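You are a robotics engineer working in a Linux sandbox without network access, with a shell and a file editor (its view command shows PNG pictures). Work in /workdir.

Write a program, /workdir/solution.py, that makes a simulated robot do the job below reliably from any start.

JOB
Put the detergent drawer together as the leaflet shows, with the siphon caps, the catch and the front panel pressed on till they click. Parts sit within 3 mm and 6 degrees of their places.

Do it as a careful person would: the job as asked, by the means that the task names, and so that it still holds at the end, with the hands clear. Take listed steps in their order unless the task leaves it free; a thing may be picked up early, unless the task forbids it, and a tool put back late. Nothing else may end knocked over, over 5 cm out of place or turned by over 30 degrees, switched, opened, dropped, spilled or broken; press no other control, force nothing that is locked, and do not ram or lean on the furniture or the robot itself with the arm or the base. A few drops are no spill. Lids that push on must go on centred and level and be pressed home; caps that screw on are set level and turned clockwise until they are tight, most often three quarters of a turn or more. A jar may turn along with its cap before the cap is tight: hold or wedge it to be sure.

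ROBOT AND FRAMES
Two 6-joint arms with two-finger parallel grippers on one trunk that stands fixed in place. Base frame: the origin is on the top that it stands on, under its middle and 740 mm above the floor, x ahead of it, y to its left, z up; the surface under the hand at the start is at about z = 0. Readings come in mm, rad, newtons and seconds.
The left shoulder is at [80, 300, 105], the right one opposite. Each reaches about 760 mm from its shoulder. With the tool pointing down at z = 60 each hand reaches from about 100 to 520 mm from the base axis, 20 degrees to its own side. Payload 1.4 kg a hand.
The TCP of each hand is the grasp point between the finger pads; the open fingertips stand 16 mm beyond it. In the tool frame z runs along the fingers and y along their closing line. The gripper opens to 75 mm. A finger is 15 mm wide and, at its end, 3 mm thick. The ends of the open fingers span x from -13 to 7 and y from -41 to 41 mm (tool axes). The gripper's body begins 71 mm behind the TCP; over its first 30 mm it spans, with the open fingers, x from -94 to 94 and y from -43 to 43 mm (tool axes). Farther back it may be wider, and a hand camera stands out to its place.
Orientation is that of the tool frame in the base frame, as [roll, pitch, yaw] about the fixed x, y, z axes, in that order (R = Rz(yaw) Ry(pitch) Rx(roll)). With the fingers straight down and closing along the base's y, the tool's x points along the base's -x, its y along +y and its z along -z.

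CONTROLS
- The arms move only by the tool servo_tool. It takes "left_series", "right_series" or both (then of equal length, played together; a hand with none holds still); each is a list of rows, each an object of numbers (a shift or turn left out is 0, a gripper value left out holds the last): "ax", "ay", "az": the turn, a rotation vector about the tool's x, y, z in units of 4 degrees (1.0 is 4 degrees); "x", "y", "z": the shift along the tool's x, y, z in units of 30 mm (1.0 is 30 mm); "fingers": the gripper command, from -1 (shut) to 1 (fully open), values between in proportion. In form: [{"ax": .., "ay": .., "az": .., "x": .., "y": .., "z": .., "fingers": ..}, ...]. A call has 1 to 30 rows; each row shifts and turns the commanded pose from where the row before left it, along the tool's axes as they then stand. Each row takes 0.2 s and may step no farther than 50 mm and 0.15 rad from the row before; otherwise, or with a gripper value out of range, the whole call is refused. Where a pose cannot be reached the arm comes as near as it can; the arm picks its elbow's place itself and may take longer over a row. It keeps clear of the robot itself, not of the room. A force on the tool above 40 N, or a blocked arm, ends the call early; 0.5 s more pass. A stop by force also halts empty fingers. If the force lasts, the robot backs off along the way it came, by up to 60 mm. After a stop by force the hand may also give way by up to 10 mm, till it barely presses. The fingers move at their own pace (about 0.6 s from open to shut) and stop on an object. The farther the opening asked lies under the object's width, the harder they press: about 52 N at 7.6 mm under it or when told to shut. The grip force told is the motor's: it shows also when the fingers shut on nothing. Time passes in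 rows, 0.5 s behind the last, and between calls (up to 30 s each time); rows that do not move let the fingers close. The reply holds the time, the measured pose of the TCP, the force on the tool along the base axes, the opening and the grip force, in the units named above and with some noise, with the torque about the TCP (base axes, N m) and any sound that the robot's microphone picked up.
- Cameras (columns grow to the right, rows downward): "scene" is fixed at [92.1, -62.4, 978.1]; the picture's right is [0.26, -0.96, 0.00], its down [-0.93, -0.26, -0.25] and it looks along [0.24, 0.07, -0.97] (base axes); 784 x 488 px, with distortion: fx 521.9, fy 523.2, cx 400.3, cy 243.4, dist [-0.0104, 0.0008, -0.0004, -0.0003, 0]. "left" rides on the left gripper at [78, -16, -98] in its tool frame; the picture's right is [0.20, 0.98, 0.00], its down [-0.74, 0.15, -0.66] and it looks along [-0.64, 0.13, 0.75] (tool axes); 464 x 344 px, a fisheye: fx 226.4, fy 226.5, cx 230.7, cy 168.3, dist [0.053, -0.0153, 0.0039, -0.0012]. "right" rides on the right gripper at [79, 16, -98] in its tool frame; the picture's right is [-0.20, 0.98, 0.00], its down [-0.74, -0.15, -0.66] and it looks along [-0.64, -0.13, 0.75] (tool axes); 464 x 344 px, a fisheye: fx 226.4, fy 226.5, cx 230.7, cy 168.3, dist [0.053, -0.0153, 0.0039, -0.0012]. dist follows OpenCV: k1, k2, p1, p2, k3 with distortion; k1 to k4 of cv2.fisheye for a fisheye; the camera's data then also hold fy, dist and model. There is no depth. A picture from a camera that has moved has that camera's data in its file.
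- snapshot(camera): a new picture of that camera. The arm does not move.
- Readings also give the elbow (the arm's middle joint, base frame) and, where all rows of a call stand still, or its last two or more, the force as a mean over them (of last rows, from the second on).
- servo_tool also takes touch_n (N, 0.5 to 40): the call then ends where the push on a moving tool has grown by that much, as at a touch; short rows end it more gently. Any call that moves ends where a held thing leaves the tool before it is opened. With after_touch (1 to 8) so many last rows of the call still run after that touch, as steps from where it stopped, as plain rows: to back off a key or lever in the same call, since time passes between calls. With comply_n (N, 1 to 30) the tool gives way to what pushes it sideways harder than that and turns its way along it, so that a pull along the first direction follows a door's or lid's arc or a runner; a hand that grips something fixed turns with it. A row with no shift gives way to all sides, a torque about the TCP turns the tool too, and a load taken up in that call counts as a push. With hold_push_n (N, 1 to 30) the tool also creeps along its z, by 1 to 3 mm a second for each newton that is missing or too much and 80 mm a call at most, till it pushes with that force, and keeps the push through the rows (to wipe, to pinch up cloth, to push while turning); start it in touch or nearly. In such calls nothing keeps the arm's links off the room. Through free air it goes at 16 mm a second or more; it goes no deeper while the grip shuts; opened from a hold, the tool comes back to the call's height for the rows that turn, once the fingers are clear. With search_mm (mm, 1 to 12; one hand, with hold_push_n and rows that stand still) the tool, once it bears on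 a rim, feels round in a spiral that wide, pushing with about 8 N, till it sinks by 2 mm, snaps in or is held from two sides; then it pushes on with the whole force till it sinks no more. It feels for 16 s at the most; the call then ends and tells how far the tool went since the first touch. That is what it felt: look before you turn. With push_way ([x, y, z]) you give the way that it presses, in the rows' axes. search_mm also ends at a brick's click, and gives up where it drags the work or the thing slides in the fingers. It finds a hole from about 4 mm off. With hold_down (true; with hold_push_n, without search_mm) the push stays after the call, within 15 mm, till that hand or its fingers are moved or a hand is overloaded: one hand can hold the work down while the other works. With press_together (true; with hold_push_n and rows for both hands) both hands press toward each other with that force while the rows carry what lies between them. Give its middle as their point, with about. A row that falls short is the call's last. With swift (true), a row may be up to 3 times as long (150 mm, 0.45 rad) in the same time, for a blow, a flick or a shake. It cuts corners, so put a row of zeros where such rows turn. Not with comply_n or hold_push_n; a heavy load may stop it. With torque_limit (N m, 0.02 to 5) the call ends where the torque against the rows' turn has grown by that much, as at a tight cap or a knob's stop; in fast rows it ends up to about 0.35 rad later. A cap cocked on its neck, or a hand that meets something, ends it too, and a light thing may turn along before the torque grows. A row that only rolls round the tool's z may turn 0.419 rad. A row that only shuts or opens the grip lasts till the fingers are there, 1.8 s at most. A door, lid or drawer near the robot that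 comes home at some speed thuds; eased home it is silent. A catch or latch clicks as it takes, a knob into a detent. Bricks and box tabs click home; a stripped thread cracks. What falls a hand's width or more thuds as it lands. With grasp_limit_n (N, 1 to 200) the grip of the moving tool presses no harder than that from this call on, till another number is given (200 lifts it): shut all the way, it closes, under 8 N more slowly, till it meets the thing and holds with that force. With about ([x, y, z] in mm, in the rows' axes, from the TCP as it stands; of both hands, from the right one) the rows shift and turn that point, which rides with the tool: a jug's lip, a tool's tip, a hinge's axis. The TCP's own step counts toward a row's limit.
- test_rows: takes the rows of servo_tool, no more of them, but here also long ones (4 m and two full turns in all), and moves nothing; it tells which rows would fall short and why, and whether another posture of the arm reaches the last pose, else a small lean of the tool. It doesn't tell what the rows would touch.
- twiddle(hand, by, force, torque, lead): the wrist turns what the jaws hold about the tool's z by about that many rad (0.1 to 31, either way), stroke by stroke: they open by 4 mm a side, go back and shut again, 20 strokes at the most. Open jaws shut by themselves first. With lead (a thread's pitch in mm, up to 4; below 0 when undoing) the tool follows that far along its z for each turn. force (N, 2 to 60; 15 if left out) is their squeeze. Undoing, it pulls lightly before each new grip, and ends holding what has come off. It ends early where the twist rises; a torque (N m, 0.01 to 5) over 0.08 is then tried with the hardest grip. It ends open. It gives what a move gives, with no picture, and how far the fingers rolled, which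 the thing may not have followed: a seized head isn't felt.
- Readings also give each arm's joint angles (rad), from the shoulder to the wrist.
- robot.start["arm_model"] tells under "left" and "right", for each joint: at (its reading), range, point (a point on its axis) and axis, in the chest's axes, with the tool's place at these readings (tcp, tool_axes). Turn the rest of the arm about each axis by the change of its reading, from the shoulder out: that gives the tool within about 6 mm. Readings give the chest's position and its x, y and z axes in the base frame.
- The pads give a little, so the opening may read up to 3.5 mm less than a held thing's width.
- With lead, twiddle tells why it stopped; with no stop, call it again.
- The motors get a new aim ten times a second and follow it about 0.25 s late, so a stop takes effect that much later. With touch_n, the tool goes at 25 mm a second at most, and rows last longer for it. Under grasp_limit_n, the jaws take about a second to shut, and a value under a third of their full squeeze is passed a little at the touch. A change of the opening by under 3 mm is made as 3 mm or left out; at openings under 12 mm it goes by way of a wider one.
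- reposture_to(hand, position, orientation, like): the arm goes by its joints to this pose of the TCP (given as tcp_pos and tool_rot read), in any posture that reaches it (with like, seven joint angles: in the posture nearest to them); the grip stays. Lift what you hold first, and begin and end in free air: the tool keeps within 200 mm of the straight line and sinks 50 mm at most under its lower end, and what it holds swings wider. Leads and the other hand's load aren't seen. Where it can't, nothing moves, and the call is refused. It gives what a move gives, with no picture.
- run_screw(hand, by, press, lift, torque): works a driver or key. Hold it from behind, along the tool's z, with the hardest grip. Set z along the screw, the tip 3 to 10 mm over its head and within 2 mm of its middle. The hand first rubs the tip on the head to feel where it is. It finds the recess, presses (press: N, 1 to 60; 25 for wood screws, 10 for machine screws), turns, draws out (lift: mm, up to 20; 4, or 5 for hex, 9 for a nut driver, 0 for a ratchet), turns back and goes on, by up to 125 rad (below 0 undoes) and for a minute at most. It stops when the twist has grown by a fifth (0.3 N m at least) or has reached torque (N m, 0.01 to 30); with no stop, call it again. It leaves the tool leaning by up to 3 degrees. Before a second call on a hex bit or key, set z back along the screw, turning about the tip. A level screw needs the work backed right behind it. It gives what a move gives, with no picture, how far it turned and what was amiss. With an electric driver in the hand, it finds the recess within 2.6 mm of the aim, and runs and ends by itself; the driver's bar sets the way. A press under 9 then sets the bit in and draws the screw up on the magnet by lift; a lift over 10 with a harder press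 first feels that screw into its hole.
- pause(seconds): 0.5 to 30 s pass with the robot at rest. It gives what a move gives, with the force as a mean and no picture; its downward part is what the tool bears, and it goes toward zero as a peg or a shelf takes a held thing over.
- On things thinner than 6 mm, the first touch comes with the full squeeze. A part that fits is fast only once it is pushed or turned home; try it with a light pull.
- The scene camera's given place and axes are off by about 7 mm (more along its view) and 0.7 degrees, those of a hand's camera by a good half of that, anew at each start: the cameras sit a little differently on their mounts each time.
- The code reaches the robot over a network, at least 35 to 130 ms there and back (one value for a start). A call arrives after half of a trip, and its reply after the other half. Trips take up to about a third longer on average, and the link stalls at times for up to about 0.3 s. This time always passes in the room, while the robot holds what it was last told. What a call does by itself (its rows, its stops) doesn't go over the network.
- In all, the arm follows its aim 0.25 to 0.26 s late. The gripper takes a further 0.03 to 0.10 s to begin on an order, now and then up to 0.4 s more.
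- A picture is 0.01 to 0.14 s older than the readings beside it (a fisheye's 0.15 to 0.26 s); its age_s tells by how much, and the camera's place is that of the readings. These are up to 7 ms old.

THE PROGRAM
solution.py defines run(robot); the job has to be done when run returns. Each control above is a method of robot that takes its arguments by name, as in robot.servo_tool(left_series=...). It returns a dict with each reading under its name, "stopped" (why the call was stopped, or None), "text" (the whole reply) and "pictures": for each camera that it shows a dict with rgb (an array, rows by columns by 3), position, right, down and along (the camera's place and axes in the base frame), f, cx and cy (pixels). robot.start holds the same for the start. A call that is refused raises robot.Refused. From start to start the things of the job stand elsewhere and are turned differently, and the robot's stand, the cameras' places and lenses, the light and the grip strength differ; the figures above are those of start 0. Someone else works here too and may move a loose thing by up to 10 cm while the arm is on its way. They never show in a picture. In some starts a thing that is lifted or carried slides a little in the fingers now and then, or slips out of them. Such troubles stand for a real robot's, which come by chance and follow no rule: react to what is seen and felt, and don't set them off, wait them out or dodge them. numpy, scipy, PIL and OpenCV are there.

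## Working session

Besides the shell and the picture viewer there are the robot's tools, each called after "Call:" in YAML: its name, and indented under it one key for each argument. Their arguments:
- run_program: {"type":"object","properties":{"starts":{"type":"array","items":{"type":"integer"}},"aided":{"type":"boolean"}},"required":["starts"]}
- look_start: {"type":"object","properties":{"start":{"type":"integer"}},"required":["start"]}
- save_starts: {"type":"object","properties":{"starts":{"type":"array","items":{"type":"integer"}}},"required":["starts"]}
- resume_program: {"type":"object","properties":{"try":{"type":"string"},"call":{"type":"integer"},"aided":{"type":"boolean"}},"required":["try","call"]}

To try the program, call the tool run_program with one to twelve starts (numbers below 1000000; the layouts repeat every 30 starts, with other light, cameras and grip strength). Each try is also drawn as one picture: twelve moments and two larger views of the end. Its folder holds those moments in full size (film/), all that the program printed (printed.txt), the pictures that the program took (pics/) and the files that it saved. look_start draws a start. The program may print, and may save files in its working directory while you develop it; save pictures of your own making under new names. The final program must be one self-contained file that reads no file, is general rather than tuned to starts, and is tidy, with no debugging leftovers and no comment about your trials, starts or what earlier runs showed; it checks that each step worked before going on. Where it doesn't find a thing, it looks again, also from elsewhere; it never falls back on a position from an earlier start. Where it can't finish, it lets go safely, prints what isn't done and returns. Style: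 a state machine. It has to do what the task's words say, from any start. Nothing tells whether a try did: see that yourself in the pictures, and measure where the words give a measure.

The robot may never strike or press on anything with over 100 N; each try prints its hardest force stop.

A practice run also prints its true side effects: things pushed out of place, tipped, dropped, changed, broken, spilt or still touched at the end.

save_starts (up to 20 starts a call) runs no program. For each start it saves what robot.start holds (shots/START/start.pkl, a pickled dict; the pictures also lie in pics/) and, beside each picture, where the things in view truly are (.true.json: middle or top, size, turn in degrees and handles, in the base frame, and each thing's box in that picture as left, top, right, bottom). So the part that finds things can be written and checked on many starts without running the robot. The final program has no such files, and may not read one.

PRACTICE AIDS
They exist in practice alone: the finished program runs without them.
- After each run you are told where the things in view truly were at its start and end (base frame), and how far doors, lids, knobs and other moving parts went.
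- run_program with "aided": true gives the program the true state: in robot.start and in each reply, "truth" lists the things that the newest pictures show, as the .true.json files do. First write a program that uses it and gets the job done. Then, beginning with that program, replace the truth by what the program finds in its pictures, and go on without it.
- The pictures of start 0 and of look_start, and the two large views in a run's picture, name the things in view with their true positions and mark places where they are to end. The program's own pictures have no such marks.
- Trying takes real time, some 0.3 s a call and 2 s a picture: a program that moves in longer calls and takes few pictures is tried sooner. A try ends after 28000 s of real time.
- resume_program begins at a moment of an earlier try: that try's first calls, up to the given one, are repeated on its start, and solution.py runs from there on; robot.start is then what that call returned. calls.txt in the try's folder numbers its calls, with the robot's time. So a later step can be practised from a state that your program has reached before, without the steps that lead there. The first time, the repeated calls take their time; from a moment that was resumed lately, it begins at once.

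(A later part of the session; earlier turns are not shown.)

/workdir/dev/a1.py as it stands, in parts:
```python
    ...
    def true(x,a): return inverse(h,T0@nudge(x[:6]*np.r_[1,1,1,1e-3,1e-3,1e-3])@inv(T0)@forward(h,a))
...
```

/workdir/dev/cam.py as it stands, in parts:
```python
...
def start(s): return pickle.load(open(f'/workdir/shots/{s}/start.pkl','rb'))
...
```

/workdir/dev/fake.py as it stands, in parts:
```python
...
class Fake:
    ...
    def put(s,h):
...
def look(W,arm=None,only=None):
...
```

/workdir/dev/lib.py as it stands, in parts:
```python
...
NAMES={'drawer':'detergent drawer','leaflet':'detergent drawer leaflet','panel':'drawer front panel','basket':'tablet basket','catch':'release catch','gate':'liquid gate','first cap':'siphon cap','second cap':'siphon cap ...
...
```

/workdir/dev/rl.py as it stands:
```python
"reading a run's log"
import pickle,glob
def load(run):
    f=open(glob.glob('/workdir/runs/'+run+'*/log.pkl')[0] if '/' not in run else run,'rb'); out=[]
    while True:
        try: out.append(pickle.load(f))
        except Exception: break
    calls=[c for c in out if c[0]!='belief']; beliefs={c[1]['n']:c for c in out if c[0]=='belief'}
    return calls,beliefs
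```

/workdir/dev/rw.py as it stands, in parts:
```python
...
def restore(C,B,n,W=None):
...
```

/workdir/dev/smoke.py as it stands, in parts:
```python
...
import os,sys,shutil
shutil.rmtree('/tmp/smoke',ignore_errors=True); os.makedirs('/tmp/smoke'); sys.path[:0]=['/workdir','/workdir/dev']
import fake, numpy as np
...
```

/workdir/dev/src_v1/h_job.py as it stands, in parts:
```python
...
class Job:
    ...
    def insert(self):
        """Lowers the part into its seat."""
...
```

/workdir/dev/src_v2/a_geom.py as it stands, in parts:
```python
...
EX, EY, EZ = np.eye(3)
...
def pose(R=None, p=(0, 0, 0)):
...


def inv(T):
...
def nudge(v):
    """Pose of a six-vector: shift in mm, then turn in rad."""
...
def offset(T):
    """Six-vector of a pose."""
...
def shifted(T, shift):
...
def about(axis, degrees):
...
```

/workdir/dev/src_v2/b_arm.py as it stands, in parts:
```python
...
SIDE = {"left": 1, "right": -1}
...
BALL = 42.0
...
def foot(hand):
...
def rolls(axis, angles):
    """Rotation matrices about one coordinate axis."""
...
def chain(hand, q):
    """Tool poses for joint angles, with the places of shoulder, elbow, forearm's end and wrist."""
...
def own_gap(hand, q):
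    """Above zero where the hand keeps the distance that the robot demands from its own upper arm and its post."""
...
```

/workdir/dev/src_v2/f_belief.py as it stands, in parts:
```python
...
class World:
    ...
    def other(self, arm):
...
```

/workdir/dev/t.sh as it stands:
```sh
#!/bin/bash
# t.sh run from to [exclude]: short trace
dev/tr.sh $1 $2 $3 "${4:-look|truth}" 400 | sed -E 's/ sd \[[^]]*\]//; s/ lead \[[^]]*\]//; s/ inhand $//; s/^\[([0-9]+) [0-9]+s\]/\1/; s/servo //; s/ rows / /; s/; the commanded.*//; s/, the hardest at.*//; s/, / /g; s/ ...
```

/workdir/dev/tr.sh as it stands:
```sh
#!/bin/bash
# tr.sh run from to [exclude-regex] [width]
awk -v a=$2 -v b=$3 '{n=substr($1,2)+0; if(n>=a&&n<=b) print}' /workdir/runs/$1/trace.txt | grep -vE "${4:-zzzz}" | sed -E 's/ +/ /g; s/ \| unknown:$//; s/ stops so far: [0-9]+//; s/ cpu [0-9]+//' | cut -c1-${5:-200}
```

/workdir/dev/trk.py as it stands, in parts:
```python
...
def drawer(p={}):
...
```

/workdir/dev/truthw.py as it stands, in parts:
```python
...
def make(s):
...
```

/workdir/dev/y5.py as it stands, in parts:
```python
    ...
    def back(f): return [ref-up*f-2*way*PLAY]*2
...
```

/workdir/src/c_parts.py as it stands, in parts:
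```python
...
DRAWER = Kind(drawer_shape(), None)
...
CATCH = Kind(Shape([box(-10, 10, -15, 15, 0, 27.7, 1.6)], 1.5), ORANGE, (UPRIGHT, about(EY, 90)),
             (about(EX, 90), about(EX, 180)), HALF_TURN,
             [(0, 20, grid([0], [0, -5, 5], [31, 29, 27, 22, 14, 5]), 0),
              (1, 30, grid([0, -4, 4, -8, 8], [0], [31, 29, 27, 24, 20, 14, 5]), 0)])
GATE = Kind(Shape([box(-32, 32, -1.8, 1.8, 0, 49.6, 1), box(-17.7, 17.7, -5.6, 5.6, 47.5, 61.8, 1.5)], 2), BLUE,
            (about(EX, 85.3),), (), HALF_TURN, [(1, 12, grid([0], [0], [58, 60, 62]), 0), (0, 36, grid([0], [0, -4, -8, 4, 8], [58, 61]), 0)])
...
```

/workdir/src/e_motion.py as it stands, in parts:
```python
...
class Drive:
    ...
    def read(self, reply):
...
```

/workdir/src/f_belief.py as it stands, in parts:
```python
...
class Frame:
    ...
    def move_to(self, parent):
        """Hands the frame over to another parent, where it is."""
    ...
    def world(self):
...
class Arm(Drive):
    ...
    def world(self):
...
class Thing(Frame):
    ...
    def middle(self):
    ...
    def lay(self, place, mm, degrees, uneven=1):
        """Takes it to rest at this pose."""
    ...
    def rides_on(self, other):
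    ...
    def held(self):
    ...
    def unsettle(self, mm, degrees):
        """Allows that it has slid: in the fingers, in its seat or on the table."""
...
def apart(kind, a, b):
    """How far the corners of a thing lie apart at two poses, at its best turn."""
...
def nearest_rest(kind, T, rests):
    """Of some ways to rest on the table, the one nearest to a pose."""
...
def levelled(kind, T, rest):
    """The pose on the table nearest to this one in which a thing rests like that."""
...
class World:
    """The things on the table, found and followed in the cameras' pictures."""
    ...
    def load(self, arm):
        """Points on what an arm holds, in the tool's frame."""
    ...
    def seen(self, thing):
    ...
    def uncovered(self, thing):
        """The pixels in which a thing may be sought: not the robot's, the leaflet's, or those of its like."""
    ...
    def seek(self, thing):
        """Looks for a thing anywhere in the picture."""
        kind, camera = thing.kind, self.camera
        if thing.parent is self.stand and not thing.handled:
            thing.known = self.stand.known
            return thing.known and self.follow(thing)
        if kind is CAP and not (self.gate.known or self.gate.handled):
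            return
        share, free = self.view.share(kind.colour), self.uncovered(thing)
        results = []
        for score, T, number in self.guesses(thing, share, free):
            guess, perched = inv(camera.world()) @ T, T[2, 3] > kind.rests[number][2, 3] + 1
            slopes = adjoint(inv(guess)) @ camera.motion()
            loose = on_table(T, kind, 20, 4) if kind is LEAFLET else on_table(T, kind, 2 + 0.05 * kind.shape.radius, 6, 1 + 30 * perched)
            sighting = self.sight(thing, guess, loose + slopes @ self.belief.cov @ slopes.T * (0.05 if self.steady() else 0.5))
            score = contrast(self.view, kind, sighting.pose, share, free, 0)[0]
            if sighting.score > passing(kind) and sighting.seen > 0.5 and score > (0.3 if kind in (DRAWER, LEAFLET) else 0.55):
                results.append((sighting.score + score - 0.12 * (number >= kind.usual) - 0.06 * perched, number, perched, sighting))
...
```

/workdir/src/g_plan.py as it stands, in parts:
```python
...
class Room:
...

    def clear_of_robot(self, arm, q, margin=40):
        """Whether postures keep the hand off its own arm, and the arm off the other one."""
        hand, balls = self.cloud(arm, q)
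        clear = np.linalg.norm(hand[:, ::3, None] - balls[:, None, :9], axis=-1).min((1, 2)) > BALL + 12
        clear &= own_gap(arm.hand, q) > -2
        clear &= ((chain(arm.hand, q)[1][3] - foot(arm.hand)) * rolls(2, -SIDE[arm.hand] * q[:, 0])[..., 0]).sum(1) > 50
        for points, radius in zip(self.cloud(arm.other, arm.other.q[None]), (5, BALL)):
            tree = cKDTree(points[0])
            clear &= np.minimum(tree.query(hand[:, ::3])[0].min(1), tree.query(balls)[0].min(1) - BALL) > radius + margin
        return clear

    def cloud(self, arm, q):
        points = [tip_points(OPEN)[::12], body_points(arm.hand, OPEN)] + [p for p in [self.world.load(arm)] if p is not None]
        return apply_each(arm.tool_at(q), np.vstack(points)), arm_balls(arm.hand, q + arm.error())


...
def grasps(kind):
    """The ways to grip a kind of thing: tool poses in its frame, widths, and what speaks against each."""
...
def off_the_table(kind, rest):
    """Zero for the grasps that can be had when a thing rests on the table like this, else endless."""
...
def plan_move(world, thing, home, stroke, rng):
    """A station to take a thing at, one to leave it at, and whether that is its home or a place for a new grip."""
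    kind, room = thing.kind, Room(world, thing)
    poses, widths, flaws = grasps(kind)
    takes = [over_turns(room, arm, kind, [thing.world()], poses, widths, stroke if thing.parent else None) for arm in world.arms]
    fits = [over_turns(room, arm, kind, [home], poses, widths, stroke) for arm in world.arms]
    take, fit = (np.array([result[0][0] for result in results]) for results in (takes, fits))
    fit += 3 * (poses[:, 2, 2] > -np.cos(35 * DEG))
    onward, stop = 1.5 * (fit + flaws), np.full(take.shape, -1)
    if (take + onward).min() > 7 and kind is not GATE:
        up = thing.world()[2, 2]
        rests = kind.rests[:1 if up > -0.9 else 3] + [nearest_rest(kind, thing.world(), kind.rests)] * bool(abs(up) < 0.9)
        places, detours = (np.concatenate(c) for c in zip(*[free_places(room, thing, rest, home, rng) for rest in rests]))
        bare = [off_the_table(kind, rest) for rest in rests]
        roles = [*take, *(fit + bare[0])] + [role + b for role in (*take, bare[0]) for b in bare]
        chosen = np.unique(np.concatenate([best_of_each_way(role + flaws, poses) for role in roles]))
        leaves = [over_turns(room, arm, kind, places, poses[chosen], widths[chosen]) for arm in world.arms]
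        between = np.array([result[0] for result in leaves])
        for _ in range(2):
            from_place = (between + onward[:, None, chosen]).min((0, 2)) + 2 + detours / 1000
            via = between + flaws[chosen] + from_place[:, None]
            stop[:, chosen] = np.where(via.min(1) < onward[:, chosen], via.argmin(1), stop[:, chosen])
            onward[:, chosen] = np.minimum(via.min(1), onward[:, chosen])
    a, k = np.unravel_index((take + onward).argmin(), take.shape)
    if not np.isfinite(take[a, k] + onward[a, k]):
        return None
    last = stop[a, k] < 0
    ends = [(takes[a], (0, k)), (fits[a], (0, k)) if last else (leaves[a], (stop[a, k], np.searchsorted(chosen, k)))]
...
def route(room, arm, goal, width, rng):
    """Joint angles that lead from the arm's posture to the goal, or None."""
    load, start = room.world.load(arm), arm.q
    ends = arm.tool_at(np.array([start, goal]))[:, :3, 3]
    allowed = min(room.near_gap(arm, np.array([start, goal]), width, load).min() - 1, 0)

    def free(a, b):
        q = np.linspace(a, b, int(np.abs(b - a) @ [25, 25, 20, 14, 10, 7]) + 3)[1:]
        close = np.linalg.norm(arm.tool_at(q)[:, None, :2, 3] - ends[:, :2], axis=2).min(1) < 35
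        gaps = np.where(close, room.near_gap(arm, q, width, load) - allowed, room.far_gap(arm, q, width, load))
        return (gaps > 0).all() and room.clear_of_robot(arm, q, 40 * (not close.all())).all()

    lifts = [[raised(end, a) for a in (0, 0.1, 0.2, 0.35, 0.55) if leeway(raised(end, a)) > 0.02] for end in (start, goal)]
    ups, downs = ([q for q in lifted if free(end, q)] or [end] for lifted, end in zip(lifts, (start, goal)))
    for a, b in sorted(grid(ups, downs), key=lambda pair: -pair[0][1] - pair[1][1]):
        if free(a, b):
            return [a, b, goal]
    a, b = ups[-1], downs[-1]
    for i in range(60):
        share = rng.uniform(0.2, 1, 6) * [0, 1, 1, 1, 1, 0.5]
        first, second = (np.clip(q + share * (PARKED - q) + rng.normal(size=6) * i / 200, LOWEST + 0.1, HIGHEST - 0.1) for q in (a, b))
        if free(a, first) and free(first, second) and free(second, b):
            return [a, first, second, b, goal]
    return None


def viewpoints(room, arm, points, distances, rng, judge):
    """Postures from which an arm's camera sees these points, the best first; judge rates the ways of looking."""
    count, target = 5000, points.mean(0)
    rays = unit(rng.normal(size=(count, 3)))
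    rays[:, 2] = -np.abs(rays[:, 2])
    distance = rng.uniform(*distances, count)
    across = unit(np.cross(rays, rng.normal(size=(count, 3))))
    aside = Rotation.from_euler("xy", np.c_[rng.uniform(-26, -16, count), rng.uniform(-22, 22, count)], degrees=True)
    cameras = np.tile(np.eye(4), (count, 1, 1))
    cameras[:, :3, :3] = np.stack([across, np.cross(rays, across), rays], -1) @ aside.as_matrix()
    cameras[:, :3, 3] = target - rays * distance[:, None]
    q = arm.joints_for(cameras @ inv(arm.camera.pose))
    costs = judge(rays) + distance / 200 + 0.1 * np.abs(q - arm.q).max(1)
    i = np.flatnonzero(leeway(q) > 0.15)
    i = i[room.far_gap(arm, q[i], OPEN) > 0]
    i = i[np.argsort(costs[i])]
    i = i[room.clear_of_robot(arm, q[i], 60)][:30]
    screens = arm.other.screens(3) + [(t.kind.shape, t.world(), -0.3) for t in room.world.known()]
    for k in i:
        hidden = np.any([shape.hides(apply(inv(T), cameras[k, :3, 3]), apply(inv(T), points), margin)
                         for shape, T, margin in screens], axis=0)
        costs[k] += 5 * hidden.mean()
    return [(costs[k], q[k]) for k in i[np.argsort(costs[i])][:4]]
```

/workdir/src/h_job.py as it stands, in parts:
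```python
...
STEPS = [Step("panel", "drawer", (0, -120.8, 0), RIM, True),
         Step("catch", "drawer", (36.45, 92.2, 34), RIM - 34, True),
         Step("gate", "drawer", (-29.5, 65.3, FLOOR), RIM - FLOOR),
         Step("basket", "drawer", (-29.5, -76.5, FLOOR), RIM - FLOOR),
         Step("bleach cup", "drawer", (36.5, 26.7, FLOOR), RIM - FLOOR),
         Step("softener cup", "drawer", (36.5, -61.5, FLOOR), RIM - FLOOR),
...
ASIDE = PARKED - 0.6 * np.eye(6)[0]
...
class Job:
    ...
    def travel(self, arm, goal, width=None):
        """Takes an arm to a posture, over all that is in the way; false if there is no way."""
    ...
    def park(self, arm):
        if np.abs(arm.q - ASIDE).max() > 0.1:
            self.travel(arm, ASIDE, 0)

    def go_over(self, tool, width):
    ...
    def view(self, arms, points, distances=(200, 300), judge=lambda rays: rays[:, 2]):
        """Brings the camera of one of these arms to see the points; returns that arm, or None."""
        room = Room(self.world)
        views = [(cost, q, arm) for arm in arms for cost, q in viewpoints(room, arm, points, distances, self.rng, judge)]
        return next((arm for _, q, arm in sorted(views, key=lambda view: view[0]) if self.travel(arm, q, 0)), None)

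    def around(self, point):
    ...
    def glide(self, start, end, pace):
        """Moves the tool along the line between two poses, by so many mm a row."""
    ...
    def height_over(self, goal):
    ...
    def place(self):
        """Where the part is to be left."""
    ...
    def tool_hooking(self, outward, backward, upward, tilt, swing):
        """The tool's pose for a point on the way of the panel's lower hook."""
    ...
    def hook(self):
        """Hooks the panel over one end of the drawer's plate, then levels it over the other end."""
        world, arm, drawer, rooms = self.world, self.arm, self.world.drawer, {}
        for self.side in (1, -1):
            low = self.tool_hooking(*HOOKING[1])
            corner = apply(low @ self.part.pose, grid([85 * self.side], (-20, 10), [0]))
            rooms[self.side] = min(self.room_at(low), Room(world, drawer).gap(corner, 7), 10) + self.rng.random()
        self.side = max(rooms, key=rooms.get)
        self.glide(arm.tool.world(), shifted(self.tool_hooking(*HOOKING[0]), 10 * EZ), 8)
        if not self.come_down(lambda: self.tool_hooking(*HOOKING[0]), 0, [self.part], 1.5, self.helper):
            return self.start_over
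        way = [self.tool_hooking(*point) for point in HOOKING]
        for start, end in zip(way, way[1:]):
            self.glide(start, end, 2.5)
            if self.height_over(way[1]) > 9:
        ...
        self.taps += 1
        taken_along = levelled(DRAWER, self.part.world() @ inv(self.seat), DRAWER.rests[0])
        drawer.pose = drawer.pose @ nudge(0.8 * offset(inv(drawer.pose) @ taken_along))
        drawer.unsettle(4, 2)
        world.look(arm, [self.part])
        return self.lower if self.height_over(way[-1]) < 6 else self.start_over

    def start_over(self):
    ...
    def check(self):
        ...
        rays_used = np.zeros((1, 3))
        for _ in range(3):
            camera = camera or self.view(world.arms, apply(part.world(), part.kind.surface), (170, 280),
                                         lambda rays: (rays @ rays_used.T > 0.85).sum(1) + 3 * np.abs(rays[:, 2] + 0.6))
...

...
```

```bash
cd /workdir; python3 - <<'E'
def sub(path, old, new, n=1):
    s=open(path).read(); assert s.count(old)==n, (path, old, s.count(old)); open(path,'w').write(s.replace(old,new))
p='src/g_plan.py'
s=open(p).read()
a=s.index("    def clear_of_robot("); b=s.index("    def cloud(")
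s=s[:a]+'''    def robot_gaps(self, arm, q, margin):
        """Above zero where postures keep the hand off its own arm, the wrist in front, and the arm off the other one."""
        hand, balls = self.cloud(arm, q)
        gaps = [np.linalg.norm(hand[:, ::3, None] - balls[:, None, :9], axis=-1).min((1, 2)) - BALL - 12, own_gap(arm.hand, q) + 2,
                ((chain(arm.hand, q)[1][3] - foot(arm.hand)) * rolls(2, -SIDE[arm.hand] * q[:, 0])[..., 0]).sum(1) - 50]
        for points, radius in zip(self.cloud(arm.other, arm.other.q[None]), (5, BALL)):
            tree = cKDTree(points[0])
            gaps.append(np.minimum(tree.query(hand[:, ::3])[0].min(1), tree.query(balls)[0].min(1) - BALL) - radius - margin)
        return np.transpose(gaps)

'''+s[b:]
open(p,'w').write(s)
sub(p,"room.clear_of_robot(arm, q, 40 * (not close.all())).all()","(room.robot_gaps(arm, q, 40 * (not close.all())) > cramped).all()")
sub(p,'''width, load).min() - 1, 0)
''','''width, load).min() - 1, 0)
    cramped = np.minimum(room.robot_gaps(arm, start[None], 40) - 4, 0)
''')
sub(p,"i = i[room.clear_of_robot(arm, q[i], 60)][:30]","i = i[(room.robot_gaps(arm, q[i], 60) > 0).all(1)][:30]")
sub(p,"roles = [*take, *(fit + bare[0])] + [role + b for role in (*take, bare[0]) for b in bare]","roles = [*take] + [role + b for role in (*take, *fit, bare[0]) for b in bare]")
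p='src/h_job.py'
sub(p,'''        if np.abs(arm.q - ASIDE).max() > 0.1:
            self.travel(arm, ASIDE, 0)
''','''        """Takes an arm out of the way; true if it has moved."""
        return np.abs(arm.q - ASIDE).max() > 0.1 and self.travel(arm, ASIDE, 0)
''')
sub(p,'''        return next((arm for _, q, arm in sorted(views, key=lambda view: view[0]) if self.travel(arm, q, 0)), None)
''','''        viewer = next((arm for _, q, arm in sorted(views, key=lambda view: view[0]) if self.travel(arm, q, 0)), None)
        if viewer is None and len(arms) > 1 and any([self.park(arm) for arm in arms]):
            return self.view(arms, points, distances, judge)
        return viewer
''')
sub(p,'''        taken_along = levelled(DRAWER, self.part.world() @ inv(self.seat), DRAWER.rests[0])
        drawer.pose = drawer.pose @ nudge(0.8 * offset(inv(drawer.pose) @ taken_along))
        drawer.unsettle(4, 2)
        world.look(arm, [self.part])
        return self.lower if self.height_over(way[-1]) < 6 else self.start_over
''','''        hooked = self.height_over(way[-1]) < 6
        if hooked:
            self.glide(way[-1], self.tool_hooking(0, 0, 18, 0, 0), 3)
        else:
            drawer.pose = drawer.pose @ nudge([-7 * self.side, 9, 0, 0, 0, 0])
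        drawer.unsettle(4, 2)
        world.look(arm, [self.part])
        return self.lower if hooked else self.start_over
''')
sub(p,'''        """Hooks the panel over one end of the drawer's plate, then levels it over the other end."""''','''        """Hooks the panel over one end of the drawer's plate, levels it over the other end, and draws the drawer back."""''')
E
cat > /tmp/d2.py <<'E'
import sys; sys.path.insert(0,'/workdir/dev')
from truthw import *
rng=np.random.default_rng(0)
for n in (5,9,14):
  for name,step in (('catch',STEPS[1]),('bleach cup',STEPS[4]),('basket',STEPS[3]),('gate',STEPS[2])):
    for r in range(name!='gate',len(make(n).things[name].kind.rests)):
        W=make(n); W.things['panel'].put(W.drawer,STEPS[0].home,0); t=W.things[name]
        t.lay(pose(about(EZ,rng.uniform(0,360)),t.middle()*[1,1,0]+([0,0,0] if name!='gate' else [0,0,0]))@t.kind.rests[r],1,1); t.handled=True
        if name=='gate': W.stand.known=False
        out=[];t0=time.time()
        for k in range(5):
            p=plan_move(W,t,W.drawer.world()@step.home,46-step.home[2,3]+12,rng)
            if p is None: out.append('NONE'); break
            a,b,last=p; tl=lambda st:round(np.degrees(np.arccos(-(st.place@st.grasp)[2,2])))
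            out.append('%s%d %d>%d up%.0f%s'%(a.arm.hand[0],a.width,tl(a),tl(b),b.place[2,2],'F'*int(last)))
            if last: break
            t.lay(b.place,1,1)
        print(n,name,r,out,'%.0fs'%(time.time()-t0),flush=True)
E
(python3 /tmp/d2.py > /tmp/f1.txt 2>&1 & cd dev; python3 fake.py '(3,4,5,12,13)' > /tmp/f2.txt 2>&1; wait); cat /tmp/f1.txt /tmp/f2.txt
```

```text
5 catch 1 ['r30 0>0 up0', 'l30 45>45 up1', 'l30 0>0 up1F'] 4s
5 catch 2 ['r20 0>0 up0', 'l20 45>45 up1', 'l30 0>0 up1F'] 3s
5 catch 3 ['NONE'] 1s
5 bleach cup 1 ['l50 0>0 up0', 'l50 60>30 up1F'] 2s
5 bleach cup 2 ['l60 45>45 up1', 'l60 0>0 up1F'] 2s
5 bleach cup 3 ['l50 45>45 up0', 'l50 45>45 up1', 'l60 0>0 up1F'] 4s
5 basket 1 ['l50 15>15 up0', 'l50 45>45 up1', 'l46 0>0 up1F'] 5s
5 basket 2 ['l46 45>45 up1', 'l46 0>0 up1F'] 3s
5 basket 3 ['l50 45>45 up0', 'l50 45>45 up1', 'l46 0>0 up1F'] 3s
5 gate 0 ['NONE'] 0s
9 catch 1 ['r30 0>0 up0', 'r30 45>45 up1', 'r20 15>15 up1F'] 3s
9 catch 2 ['r20 15>15 up0', 'r20 45>45 up1', 'r20 15>15 up1F'] 2s
9 catch 3 ['NONE'] 1s
9 bleach cup 1 ['l50 45>45 up1', 'r50 15>15 up1F'] 2s
9 bleach cup 2 ['l60 45>45 up1', 'r60 15>15 up1F'] 2s
9 bleach cup 3 ['l60 45>45 up0', 'l60 45>45 up1', 'r60 15>15 up1F'] 3s
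9 basket 1 ['l50 45>45 up1', 'r50 15>15 up1F'] 2s
9 basket 2 ['l46 15>15 up0', 'l46 45>45 up1', 'r50 15>15 up1F'] 3s
9 basket 3 ['NONE'] 1s
9 gate 0 ['r36 40>45 up1F'] 0s
14 catch 1 ['r30 15>15 up0', 'r30 45>45 up1', 'r30 30>30 up1F'] 2s
14 catch 2 ['r20 0>0 up0', 'l20 45>45 up1', 'r30 30>30 up1F'] 2s
14 catch 3 ['NONE'] 1s
14 bleach cup 1 ['l50 45>45 up1', 'r60 30>30 up1F'] 2s
14 bleach cup 2 ['l60 30>30 up0', 'l60 45>45 up1', 'r60 15>15 up1F'] 3s
14 bleach cup 3 ['l60 45>45 up0', 'l60 45>45 up1', 'r60 15>15 up1F'] 3s
14 basket 1 ['l50 45>45 up1', 'l50 15>15 up1F'] 2s
14 basket 2 ['l46 45>45 up1', 'l50 15>15 up1F'] 2s
14 basket 3 ['l46 45>45 up0', 'l46 45>45 up1', 'l50 15>15 up1F'] 4s
14 gate 0 ['NONE'] 0s
3 rows 2058 calls 212 pics 120 sim 539 cpu 22
4 rows 2237 calls 229 pics 129 sim 585 cpu 17
5 rows 1694 calls 179 pics 106 sim 446 cpu 9
12 rows 2235 calls 223 pics 129 sim 581 cpu 17
13 rows 2366 calls 238 pics 136 sim 616 cpu 23 noway:basket
```

```bash
cd /workdir; python3 - <<'E'
def sub(path, old, new, n=1):
    s=open(path).read(); assert s.count(old)==n, (path, old, s.count(old)); open(path,'w').write(s.replace(old,new))
sub('src/c_parts.py',"[31, 29, 27, 24, 20, 14, 5]","[31, 29, 27, 24, 20, 14, 5, 0]")
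sub('src/g_plan.py',"if (take + onward).min() > 7 and kind is not GATE:","if (take + onward).min() > 7 and not (kind is GATE and thing.parent):")
E
cat > /tmp/d3.py <<'E'
import sys; sys.path.insert(0,'/workdir/dev')
from truthw import *
poses,widths,flaws=grasps(CATCH); print(len(poses))
bare=[off_the_table(CATCH,r) for r in CATCH.rests]
ang=np.degrees(np.arccos(np.clip(-poses[:,2,2],-1,1))).round()
for i,j in ((3,1),(3,2),(1,0),(2,0)):
    k=np.isfinite(bare[i]+bare[j]); print(i,j,k.sum(),sorted(set(zip(widths[k],ang[k]))))
E
python3 /tmp/d3.py; sed -i "s/(('catch',STEPS\[1\]),('bleach cup',STEPS\[4\]),('basket',STEPS\[3\]),('gate',STEPS\[2\]))/(('catch',STEPS[1]),('gate',STEPS[2]))/; s/range(name!='gate',/range(3*(name!='gate'),/; s/(5,9,14)/(5,9,14,20,21,22)/" /tmp/d2.py; python3 /tmp/d2.py
```

```text
1392
3 1 7 [(np.int64(30), np.float64(135.0))]
3 2 4 [(np.int64(20), np.float64(135.0))]
1 0 16 [(np.int64(30), np.float64(45.0))]
2 0 13 [(np.int64(20), np.float64(45.0))]
5 catch 3 ['NONE'] 2s
5 gate 0 ['r36 5>5 up0', 'r36 40>45 up1F'] 1s
9 catch 3 ['r30 45>45 up0', 'r30 45>45 up1', 'r20 15>15 up1F'] 3s
9 gate 0 ['r36 40>45 up1F'] 1s
14 catch 3 ['NONE'] 1s
14 gate 0 ['r36 5>5 up0', 'r36 40>45 up1F'] 1s
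20 catch 3 ['NONE'] 1s
20 gate 0 ['r36 40>45 up1F'] 1s
21 catch 3 ['l20 45>45 up0', 'l20 45>45 up1', 'r20 15>15 up1F'] 3s
21 gate 0 ['r36 5>5 up0', 'r36 40>45 up1F'] 1s
22 catch 3 ['r30 45>45 up0', 'r30 45>45 up1', 'r20 15>15 up1F'] 3s
22 gate 0 ['r36 40>45 up1F'] 0s
```

```bash
cd /workdir; python3 - <<'E'
def sub(path, old, new, n=1):
    s=open(path).read(); assert s.count(old)==n, (path, old, s.count(old)); open(path,'w').write(s.replace(old,new))
p='src/g_plan.py'
sub(p,"rests = kind.rests[:1 if up > -0.9 else 3] + [nearest_rest(kind, thing.world(), kind.rests)] * bool(abs(up) < 0.9)","rests = kind.rests if up < -0.9 else kind.rests[:1] + [nearest_rest(kind, thing.world(), kind.rests)] * bool(up < 0.9)")
sub(p,"(*take, *fit, bare[0]) for b in bare]","(*take, *fit, *bare) for b in bare]")
sub(p,"        for _ in range(2):\n            from_place","        for _ in range(3):\n            from_place")
E
python3 /tmp/d2.py | grep catch
cat > /tmp/d4.py <<'E'
import sys; sys.path.insert(0,'/workdir/dev')
from rw import *
# filled drawer, displaced; parts in the drawer sought anew
for run in ('017_start129','017_start124','017_start120'):
    C,B=load(run); ns=sorted(B); W=None
    for n in (ns[-1],ns[-2],ns[-3]):
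        W,arm,only=restore(C,B,n,W); true=W.drawer.world(); homes={k:t.world() for k,t in W.things.items()}
        for t in W.things.values():
            if t.parent is not None and not t.held() and t.parent is not W.stand: t.fitted=True
        W.drawer.pose=pose(about(EZ,15),[0,0,0])@shifted(true,-true[:3,3]); W.drawer.pose[:3,3]=true[:3,3]+[40,-45,0]
        t0=time.time(); W.look(arm,[]); print(run,n,arm and arm.hand,'drawer',W.seen(W.drawer),offset(inv(true)@W.drawer.world()).round(2),'%.1fs'%(time.time()-t0))
        for name in ('basket','bleach cup','catch','gate'):
            W,arm,only=restore(C,B,n,W); t=W.things[name]; t.move_to(None); t.known=t.fitted=False
            if name=='bleach cup': W.things['first cap'].move_to(None)
            t0=time.time(); W.look(arm,[t]); print('    ',name,t.known,'%.1f'%apart(t.kind,t.world(),homes[name]),t.world()[2,2:].round(2),'%.1fs'%(time.time()-t0))
E
python3 /tmp/d4.py
```

```text
5 catch 3 ['l30 15>15 up-1', 'l20 45>45 up0', 'l20 45>45 up1', 'l30 0>0 up1F'] 8s
9 catch 3 ['r30 15>15 up-1', 'l20 45>45 up0', 'l20 45>45 up1', 'r20 15>15 up1F'] 7s
14 catch 3 ['r30 0>0 up-1', 'r20 45>45 up0', 'l20 45>45 up1', 'r30 30>30 up1F'] 5s
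20 catch 3 ['r30 45>45 up0', 'r30 15>15 up0', 'r30 45>45 up1', 'l20 15>15 up1F'] 5s
21 catch 3 ['r20 45>45 up0', 'l20 45>45 up1', 'r20 15>15 up1F'] 4s
22 catch 3 ['l30 15>15 up-1', 'l20 45>45 up0', 'l20 45>45 up1', 'l30 15>15 up1F'] 7s
017_start129 442 None drawer False [45.54 39.38  0.08  0.   -0.    0.26] 1.3s
     basket True 16.2 [ 1.   19.46] 1.3s
     bleach cup False 0.4 [1.   2.64] 2.4s
     catch True 16.2 [ 1.   20.59] 1.1s
     gate False 0.5 [1.   3.27] 0.4s
017_start129 439 right drawer False [45.64 39.27  0.08  0.   -0.    0.26] 0.1s
     basket False 0.8 [1.   4.46] 1.8s
     bleach cup False 0.6 [1.   2.63] 5.9s
     catch False 1.8 [ 1.  33.7] 0.2s
     gate False 1.6 [1.   3.27] 1.5s
017_start129 436 right drawer False [45.47 39.47  0.08  0.   -0.    0.26] 0.1s
     basket False 1.2 [1.   4.46] 4.4s
     bleach cup False 0.7 [1.   2.64] 5.9s
     catch False 0.5 [ 1.  33.7] 0.3s
     gate False 0.9 [1.   3.27] 2.1s
017_start124 610 None drawer False [37.43 47.16  0.11  0.   -0.    0.26] 0.1s
     basket False 0.2 [1.   4.75] 0.2s
     bleach cup False 0.2 [1.  4.3] 3.0s
     catch False 0.2 [ 1.  33.1] 1.6s
     gate False 0.2 [1.   2.91] 0.6s
017_start124 607 right drawer False [37.45 47.14  0.11  0.   -0.    0.26] 0.1s
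     basket False 0.3 [1.   4.75] 2.5s
     bleach cup True 0.4 [1.   4.37] 4.5s
     catch False 0.3 [ 1.  33.1] 0.2s
     gate False 0.3 [1.   2.91] 1.5s
017_start124 604 right drawer False [37.4  47.18  0.11  0.   -0.    0.26] 0.1s
     basket True 5.2 [1.   0.09] 5.7s
     bleach cup False 0.9 [1.  4.3] 5.7s
     catch False 0.9 [ 1.  33.1] 0.2s
     gate False 1.0 [1.   2.91] 1.3s
017_start120 487 None drawer False [54.52 25.54  0.13 -0.   -0.    0.26] 1.6s
     basket False 0.0 [1.  4.5] 0.7s
     bleach cup False 0.0 [1.   3.93] 1.4s
     catch False 0.0 [ 1.   33.74] 0.8s
     gate False 0.7 [1.   2.99] 0.2s
017_start120 484 right drawer False [54.51 25.56  0.13 -0.   -0.    0.26] 2.7s
     basket True 4.9 [1.  0.1] 6.3s
     bleach cup True 0.9 [1.  3.6] 3.0s
     catch True 43.2 [-1.  53.5] 1.8s
     gate False 0.1 [1.   2.99] 1.1s
017_start120 481 right drawer False [54.58 25.42  0.13 -0.   -0.    0.26] 3.1s
     basket True 5.1 [1.   0.16] 5.9s
     bleach cup True 1.0 [1.   3.33] 4.0s
     catch False 1.1 [ 1.   33.73] 2.0s
     gate False 0.9 [1.   2.99] 1.6s
```

```bash
cd /workdir; cat > /tmp/d5.py <<'E'
import sys; sys.path.insert(0,'/workdir/dev')
from rw import *
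import glob
# what was moved, and when
for d in sorted(glob.glob('/workdir/runs/017_*')):
    run=d.split('/')[-1]; C,B=load(run); last={}; out=[]
    for n,c in enumerate(C):
        if c[0]!='snapshot': continue
        if n not in B: continue
        held=[k for k,(v,p) in B[n][2]['things'].items() if v['handled']]
        held=[NAMES.get(h,h) for h in held]
        for x in c[2].get('truth',[]):
            nm=x['name']
            if nm=='siphon cap' or (nm in held): continue
            p=np.array(x['centre'],float)
            if nm in last and np.linalg.norm(p-last[nm])>(6 if 'detergent drawer'!=nm else 9): out.append('%d(%.0fs):%s %s'%(n,C[n-1][2].get('time_s',0),nm.split()[-1],(p-last[nm]).round()[:2]))
            last[nm]=p
    print(run,*out)
E
python3 /tmp/d5.py
```

```text
017_start120 249(389s):basket [35. 49.] 251(392s):basket [23. 32.]
017_start121
017_start122
017_start123 130(301s):catch [5. 6.]
017_start124
017_start125 469(694s):drawer [11.  1.] 472(696s):drawer [9. 1.]
017_start126
017_start127 449(727s):cup [  7. -57.] 451(731s):cup [  4. -31.]
017_start128
017_start129
017_start130
017_start131
```

```bash
cd /workdir; python3 - <<'E'
def sub(path, old, new, n=1):
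    s=open(path).read(); assert s.count(old)==n, (path, old, s.count(old)); open(path,'w').write(s.replace(old,new))
p='src/f_belief.py'
sub(p,"        share, free = self.view.share(kind.colour), self.uncovered(thing)\n","""        colours = {t.kind.colour for t in self.things.values() if t is thing or t.fitted and t.rides_on(thing)}
        share, free = np.max([self.view.share(colour) for colour in colours], axis=0), self.uncovered(thing)
""")
E
cat > /tmp/d4.py <<'E'
import sys; sys.path.insert(0,'/workdir/dev')
from rw import *
V=len(sys.argv)>1
s0=World.sight
def sight(W,t,T,cov):
    s=s0(W,t,T,cov)
    if V: print('      sight %.2f seen %.2f'%(s.score,s.seen),'guess off %.0f'%apart(DRAWER,W.camera.world()@T,true),'-> %.0f'%apart(DRAWER,W.camera.world()@s.pose,true))
    return s
World.sight=sight
for run in ('017_start129','017_start124','017_start120','017_start125'):
    C,B=load(run); ns=sorted(B); W=None
    car=[int(os.path.basename(f).split('_')[0]) for f in glob.glob('/workdir/runs/%s/jobs/*_watch.pkl'%run)]
    for n in [ns[-1]]+sorted(car)[-5::2]:
        W,arm,only=restore(C,B,n,W); true=W.drawer.world()
        W.drawer.pose=pose(about(EZ,15),[0,0,0])@shifted(true,-true[:3,3]); W.drawer.pose[:3,3]=true[:3,3]+[40,-45,0]
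        t0=time.time(); W.look(arm,[]); print(run,n,arm and arm.hand,'drawer',W.seen(W.drawer),offset(inv(true)@W.drawer.world()).round(2),'%.1fs'%(time.time()-t0))
E
python3 /tmp/d4.py v
```

```text
      sight 0.07 seen 0.60 guess off 97 -> 98
      sight 0.70 seen 0.62 guess off 24 -> 1
017_start129 442 None drawer True [ 0.2   0.81  0.18  0.    0.   -0.  ] 1.1s
      sight 0.05 seen 0.56 guess off 97 -> 97
      sight 0.22 seen 0.54 guess off 68 -> 76
      sight 0.21 seen 0.62 guess off 339 -> 333
      sight 0.13 seen 0.60 guess off 153 -> 150
      sight 0.06 seen 0.54 guess off 386 -> 377
      sight 0.06 seen 0.64 guess off 351 -> 374
      sight 0.09 seen 0.58 guess off 274 -> 303
      sight 0.09 seen 0.46 guess off 176 -> 206
017_start129 281 left drawer False [44.72 40.32  0.03  0.   -0.    0.26] 1.8s
      sight 0.06 seen 0.69 guess off 97 -> 102
      sight 0.38 seen 0.70 guess off 54 -> 47
      sight 0.20 seen 0.76 guess off 322 -> 315
      sight 0.18 seen 0.61 guess off 302 -> 285
      sight 0.12 seen 0.67 guess off 306 -> 293
      sight 0.21 seen 0.65 guess off 317 -> 337
      sight 0.37 seen 0.58 guess off 41 -> 34
017_start129 358 right drawer False [44.98 40.02  0.06  0.   -0.    0.26] 1.6s
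      sight 0.06 seen 0.47 guess off 97 -> 89
      sight 0.71 seen 0.58 guess off 16 -> 5
017_start129 415 right drawer True [-0.81  0.53  0.22  0.   -0.   -0.01] 1.1s
      sight 0.05 seen 0.34 guess off 96 -> 98
017_start124 610 None drawer False [37.43 47.16  0.11  0.   -0.    0.26] 0.1s
      sight 0.07 seen 0.61 guess off 96 -> 98
      sight 0.09 seen 0.48 guess off 316 -> 300
      sight 0.83 seen 0.71 guess off 33 -> 7
017_start124 393 left drawer True [ 0.6   1.8  -0.05  0.    0.    0.  ] 1.4s
      sight 0.06 seen 0.26 guess off 96 -> 103
017_start124 479 right drawer False [38.1  46.62  0.04  0.   -0.    0.26] 0.1s
      sight 0.05 seen 0.41 guess off 96 -> 105
      sight 0.35 seen 0.51 guess off 291 -> 287
      sight 0.64 seen 0.57 guess off 21 -> 4
      sight 0.05 seen 0.66 guess off 263 -> 290
      sight 0.06 seen 0.73 guess off 133 -> 132
      sight 0.06 seen 0.62 guess off 193 -> 215
      sight 0.06 seen 0.66 guess off 80 -> 79
      sight 0.04 seen 0.73 guess off 257 -> 260
      sight 0.11 seen 0.44 guess off 356 -> 355
017_start124 585 right drawer True [ 0.1  -1.83  0.2   0.    0.    0.01] 2.0s
      sight 0.11 seen 0.46 guess off 96 -> 98
      sight 0.17 seen 0.55 guess off 61 -> 73
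      sight 0.12 seen 0.55 guess off 327 -> 323
      sight 0.07 seen 0.70 guess off 315 -> 324
      sight 0.13 seen 0.36 guess off 217 -> 215
      sight 0.07 seen 0.61 guess off 429 -> 431
      sight 0.13 seen 0.47 guess off 483 -> 497
      sight 0.06 seen 0.64 guess off 127 -> 124
      sight 0.06 seen 0.71 guess off 489 -> 511
017_start120 487 None drawer False [54.52 25.54  0.13 -0.   -0.    0.26] 1.6s
      sight 0.05 seen 0.43 guess off 96 -> 98
      sight 0.06 seen 0.59 guess off 341 -> 347
      sight 0.07 seen 0.52 guess off 180 -> 170
      sight 0.10 seen 0.42 guess off 341 -> 339
      sight 0.44 seen 0.45 guess off 123 -> 86
      sight 0.44 seen 0.47 guess off 334 -> 333
      sight 0.47 seen 0.44 guess off 96 -> 82
      sight 0.12 seen 0.55 guess off 211 -> 214
      sight 0.06 seen 0.68 guess off 284 -> 261
017_start120 265 left drawer False [54.88 24.76  0.08  0.   -0.    0.26] 1.5s
      sight 0.02 seen 0.19 guess off 96 -> 95
017_start120 342 right drawer False [54.71 25.14  0.11 -0.   -0.    0.26] 0.1s
      sight 0.04 seen 0.62 guess off 96 -> 100
      sight 0.21 seen 0.55 guess off 323 -> 346
      sight 0.16 seen 0.38 guess off 322 -> 320
      sight 0.35 seen 0.63 guess off 53 -> 30
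      sight 0.39 seen 0.58 guess off 57 -> 61
017_start120 459 right drawer False [54.74 25.08  0.14 -0.   -0.    0.26] 1.3s
      sight 0.13 seen 0.68 guess off 97 -> 95
      sight 0.15 seen 0.76 guess off 289 -> 288
      sight 0.83 seen 0.69 guess off 15 -> 18
017_start125 506 None drawer True [ 0.99 16.99  0.3   0.    0.    0.01] 0.9s
      sight 0.06 seen 0.21 guess off 97 -> 96
017_start125 349 left drawer False [46.87 37.79  0.14 -0.   -0.    0.26] 0.1s
      sight 0.06 seen 0.53 guess off 97 -> 99
      sight 0.09 seen 0.60 guess off 327 -> 323
      sight 0.36 seen 0.64 guess off 58 -> 41
      sight 0.14 seen 0.58 guess off 324 -> 307
      sight 0.12 seen 0.77 guess off 276 -> 282
      sight 0.12 seen 0.74 guess off 309 -> 294
      sight 0.13 seen 0.65 guess off 258 -> 291
017_start125 416 left drawer False [46.76 37.93  0.14 -0.   -0.    0.26] 1.4s
      sight 0.08 seen 0.47 guess off 97 -> 97
      sight 0.09 seen 0.48 guess off 309 -> 303
      sight 0.71 seen 0.50 guess off 21 -> 12
017_start125 478 left drawer True [ 2.16 13.58  0.29  0.    0.    0.  ] 1.8s
```

```bash
cd /workdir; dev/t.sh 017_start125 455 480 "zzz" 200 | grep -v "off\|glide" | head -50; grep -h "basket" runs/017_start120/trace.txt | grep truth | sed -n 1,8p | grep -o "^\[[0-9]* \|basket([^)]*)" | tr '\n' ' '
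```

```text
455 l 5 [233.2 50.4 140.9] F [1.4 -3.9 0.9] w 15.0 38.0 
456 r 24 [323.4 -37.3 169.2] F [-0.1 -2.5 2.5] w 0.0 42.8 
457 look right softener:0.65/60%/x6 second:0.62/77%/x45
457 vs truth softener(-8 4 0 t0/0 y92/92) second(-10 5 -1 t4/0 y-73/94)
457 enter second cap
458 l 8 [234.4 52.3 126.8] F [-1.5 -0.9 10.2] w 15.0 38.0 
459 look left drawer:0.59/31%/x24 softener:0.94/43%/x48 second cap:MISS(0.42)
459 vs truth drawer(-7 4 -0 t0/0 y-88/-88) softener(-11 3 0 t1/0 y92/92) second(-10 4 -1 t1/3 y-74/94)
460 look right softener:0.68/60%/x16 second:0.61/74%/x24
460 vs truth softener(-11 3 -1 t1/0 y92/92) second(-10 4 -3 t2/3 y-74/94)
461 l 8 [232.6 53.4 126.8] F [-3.5 -0.4 14.1] w 15.0 38.3 
462 look left drawer:0.64/31%/x12 softener:0.94/48%/x3 second cap:MISS(0.40)
462 vs truth drawer(-7 4 -0 t0/0 y-88/-88) softener(-11 3 -1 t1/0 y92/92) second(-10 5 -3 t0/5 y-73/95)
463 look right softener:0.68/61%/x6 second:0.60/74%/x26
463 vs truth softener(-11 3 -1 t1/0 y92/92) second(-10 5 -2 t1/5 y-73/95)
464 l 10 [237.5 55.8 125.3] F [-5.5 0.9 20.8] w 15.0 39.2 
464 sink to 20.0 got 38.8
464 enter second cap
465 l 8 [236.8 54.0 126.9] F [-2.1 0.9 13.2] w 15.0 37.8 
466 look left drawer:0.55/33%/x5 softener:0.92/46%/x6 second:0.59/61%/x192
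466 vs truth drawer(-7 4 -0 t0/0 y-88/-88) softener(-11 3 -0 t1/0 y92/92) second(-11 4 2 t9/9 y-73/92)
467 look right softener:0.68/60%/x5 second:0.58/74%/x43
467 vs truth softener(-10 3 -1 t1/0 y92/92) second(-10 5 -2 t11/9 y-74/92)
468 l 9 [232.3 50.5 124.8] F [-2.4 1.0 12.3] w 15.0 38.2 
469 look left drawer:0.61/45%/x29 softener:0.93/46%/x369 second:0.66/59%/x46
469 vs truth drawer(-17 3 -0 t0/0 y-88/-87) softener(-14 3 -1 t2/0 y92/93) second(-12 2 -0 t5/7 y-74/92)
470 look right softener:0.65/59%/x41 second:0.61/75%/x115
470 vs truth softener(-10 4 -1 t1/0 y92/93) second(-9 5 -2 t1/7 y-74/92)
471 l 8 [243.0 53.2 125.0] F [-3.6 -0.2 11.7] w 15.0 38.8 
472 look left drawer:0.49/50%/x22 softener:0.91/43%/x67 second:0.66/59%/x97
472 vs truth drawer(-26 2 -0 t0/0 y-88/-87) softener(-13 3 -1 t2/0 y92/93) second(-13 2 -1 t6/8 y-73/92)
473 look right softener:0.65/52%/x58 second:0.55/72%/x72
473 vs truth softener(-9 4 -1 t1/0 y92/93) second(-9 4 -0 t4/8 y-73/92)
473 start_over second cap
474 l 7 [243.3 52.2 169.1] F [-0.3 -1.3 -3.5] w 15.0 38.8 
474 carry second cap
475 look left drawer:0.51/54%/x6 second:0.62/59%/x17
475 vs truth drawer(-25 5 -0 t0/0 y-88/-87) second(-11 1 1 t5/8 y-73/93)
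476 r 24 [271.3 -446.2 392.2] F [1.1 0.5 -5.4] w 0.0 42.8 
477 l 5 [255.3 58.6 160.9] F [-3.0 4.1 -3.3] w 15.0 38.3 
478 look left drawer:0.57/54%/x14 panel:0.57/32%/x191 second:0.68/58%/x1 softener:0.90/54%/x21 bleach:0.88/59%/x1145 basket:0.92/70%/x1126 first:0.71/100%/x8 catch:0.65/89%/x551 leaflet:0.98/23%/x45 g
478 vs truth drawer(-24 4 -0 t0/0 y-87/-87) panel(-14 2 -8 t0/0 y-86/-87) softener(-8 4 -0 t1/0 y93/93) bleach(-9 5 -1 t1/0 y-87/-87) basket(-11 4 1 t4/0 y93/-87) catch(-13 4 2 t5/0 y92/-88) gate(-13 
478 watch second cap
479 l 5 [252.9 56.2 130.5] F [-0.2 -0.6 2.1] w 15.0 38.2 
480 r 24 [376.7 -32.3 170.9] F [0.9 -1.3 2.9] w 0.0 41.9 
[5  basket(5 -1 -0 t0/0 y68/64) [7  basket(6 2 -0 t0/0 y66/64) [12  basket(5 0 -0 t0/0 y66/64) [19  basket(5 1 -0 t0/0 y64/64) [32  basket(5 -1 -0 t0/0 y65/64) [44  basket(4 -1 -0 t0/0 y65/64) [55  basket(4 -1 -0 t0/0 y65/64) [66  basket(5 -1 -0 t0/0 y65/64) 
```

```bash
cd /workdir; for d in runs/017_*; do echo -n "${d##*_}: "; awk '/enter (first|second) cap/{c=1} /check |plan /{c=0} c&&/sink to/{printf "%s>%s ", $5,$7} c&&/start_over/{printf "SO "} c&&/ off /{printf "(%s) ", $4}' $d/trace.txt; echo; done; grep -h "basket" runs/017_start120/trace.txt | grep truth | grep -o "^\[[0-9]* \|basket([^)]*)" | tr '\n' ' ' | grep -o "\[24[0-9].*\[260" | cut -c1-400
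```

```text
start120: (1.54) (1.70) (2.20) (1.41) (1.41) 20.0>33.2 (1.94) (2.14) (1.22) (1.27) (1.27) 20.0>20.8 -3.0>-1.0 (5.25) (4.62) (1.28) (1.54) (1.54) 20.0>11.3 -3.0>0.6 
start121: 
start122: 
start123: (2.96) (0.29) 20.0>18.0 -3.0>1.5 (4.01) (4.71) (0.13) 20.0>38.5 (4.60) (6.01) (2.08) (2.89) (2.89) 20.0>17.5 -3.0>0.7 SO (1.00) (1.95) (6.35) (1.61) (1.61) 20.0>15.5 -3.0>1.1 SO (0.44) 20.0>20.4 -3.0>1.8 SO (0.66) -2.0>-0.4 (3.53) (1.21) (1.15) (1.36) (1.36) 20.0>18.6 -3.0>0.6 
start124: (3.14) (5.51) (0.99) (1.82) (1.82) 20.0>19.2 -3.0>2.1 (6.56) (1.21) (0.41) 20.0>18.2 -3.0>-1.0 
start125: (3.65) (5.49) (5.49) (5.21) (5.21) SO (2.33) (0.93) (0.63) 20.0>19.8 -3.0>0.7 (2.10) (0.54) 20.0>38.8 (5.30) (5.02) SO (2.54) (1.60) (1.16) (0.95) (0.95) 20.0>19.8 -3.0>1.0 
start126: (3.94) (1.34) (3.39) (4.48) (4.48) SO (4.89) (4.62) (3.77) (2.31) (2.31) 20.0>17.8 -3.0>1.1 (2.59) (2.66) (0.44) 20.0>32.9 (2.26) (0.31) 20.0>18.6 -3.0>0.0 
start127: (5.37) (4.16) (3.94) (3.82) (3.82) SO (2.40) (0.68) 20.0>19.7 -3.0>2.6 (7.40) (5.29) (4.95) (4.97) (4.97) SO (0.82) 20.0>20.5 -3.0>3.1 
start128: 
start129: (0.27) 20.0>27.4 (0.49) 20.0>19.8 -3.0>8.6 SO (6.09) (5.08) (0.56) 20.0>18.2 -3.0>1.9 (5.55) (7.90) (3.93) (0.60) 20.0>19.7 -3.0>-2.2 
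start130: 
start131: 
[249  basket(-2 -10 -0 t0/0 y65/64) [251  basket(2 1 -0 t0/0 y63/63) [253  basket(2 1 -0 t0/0 y63/63) [256  basket(3 0 -0 t0/0 y63/63) [258  basket(3 0 -0 t0/0 y63/63) [260
```

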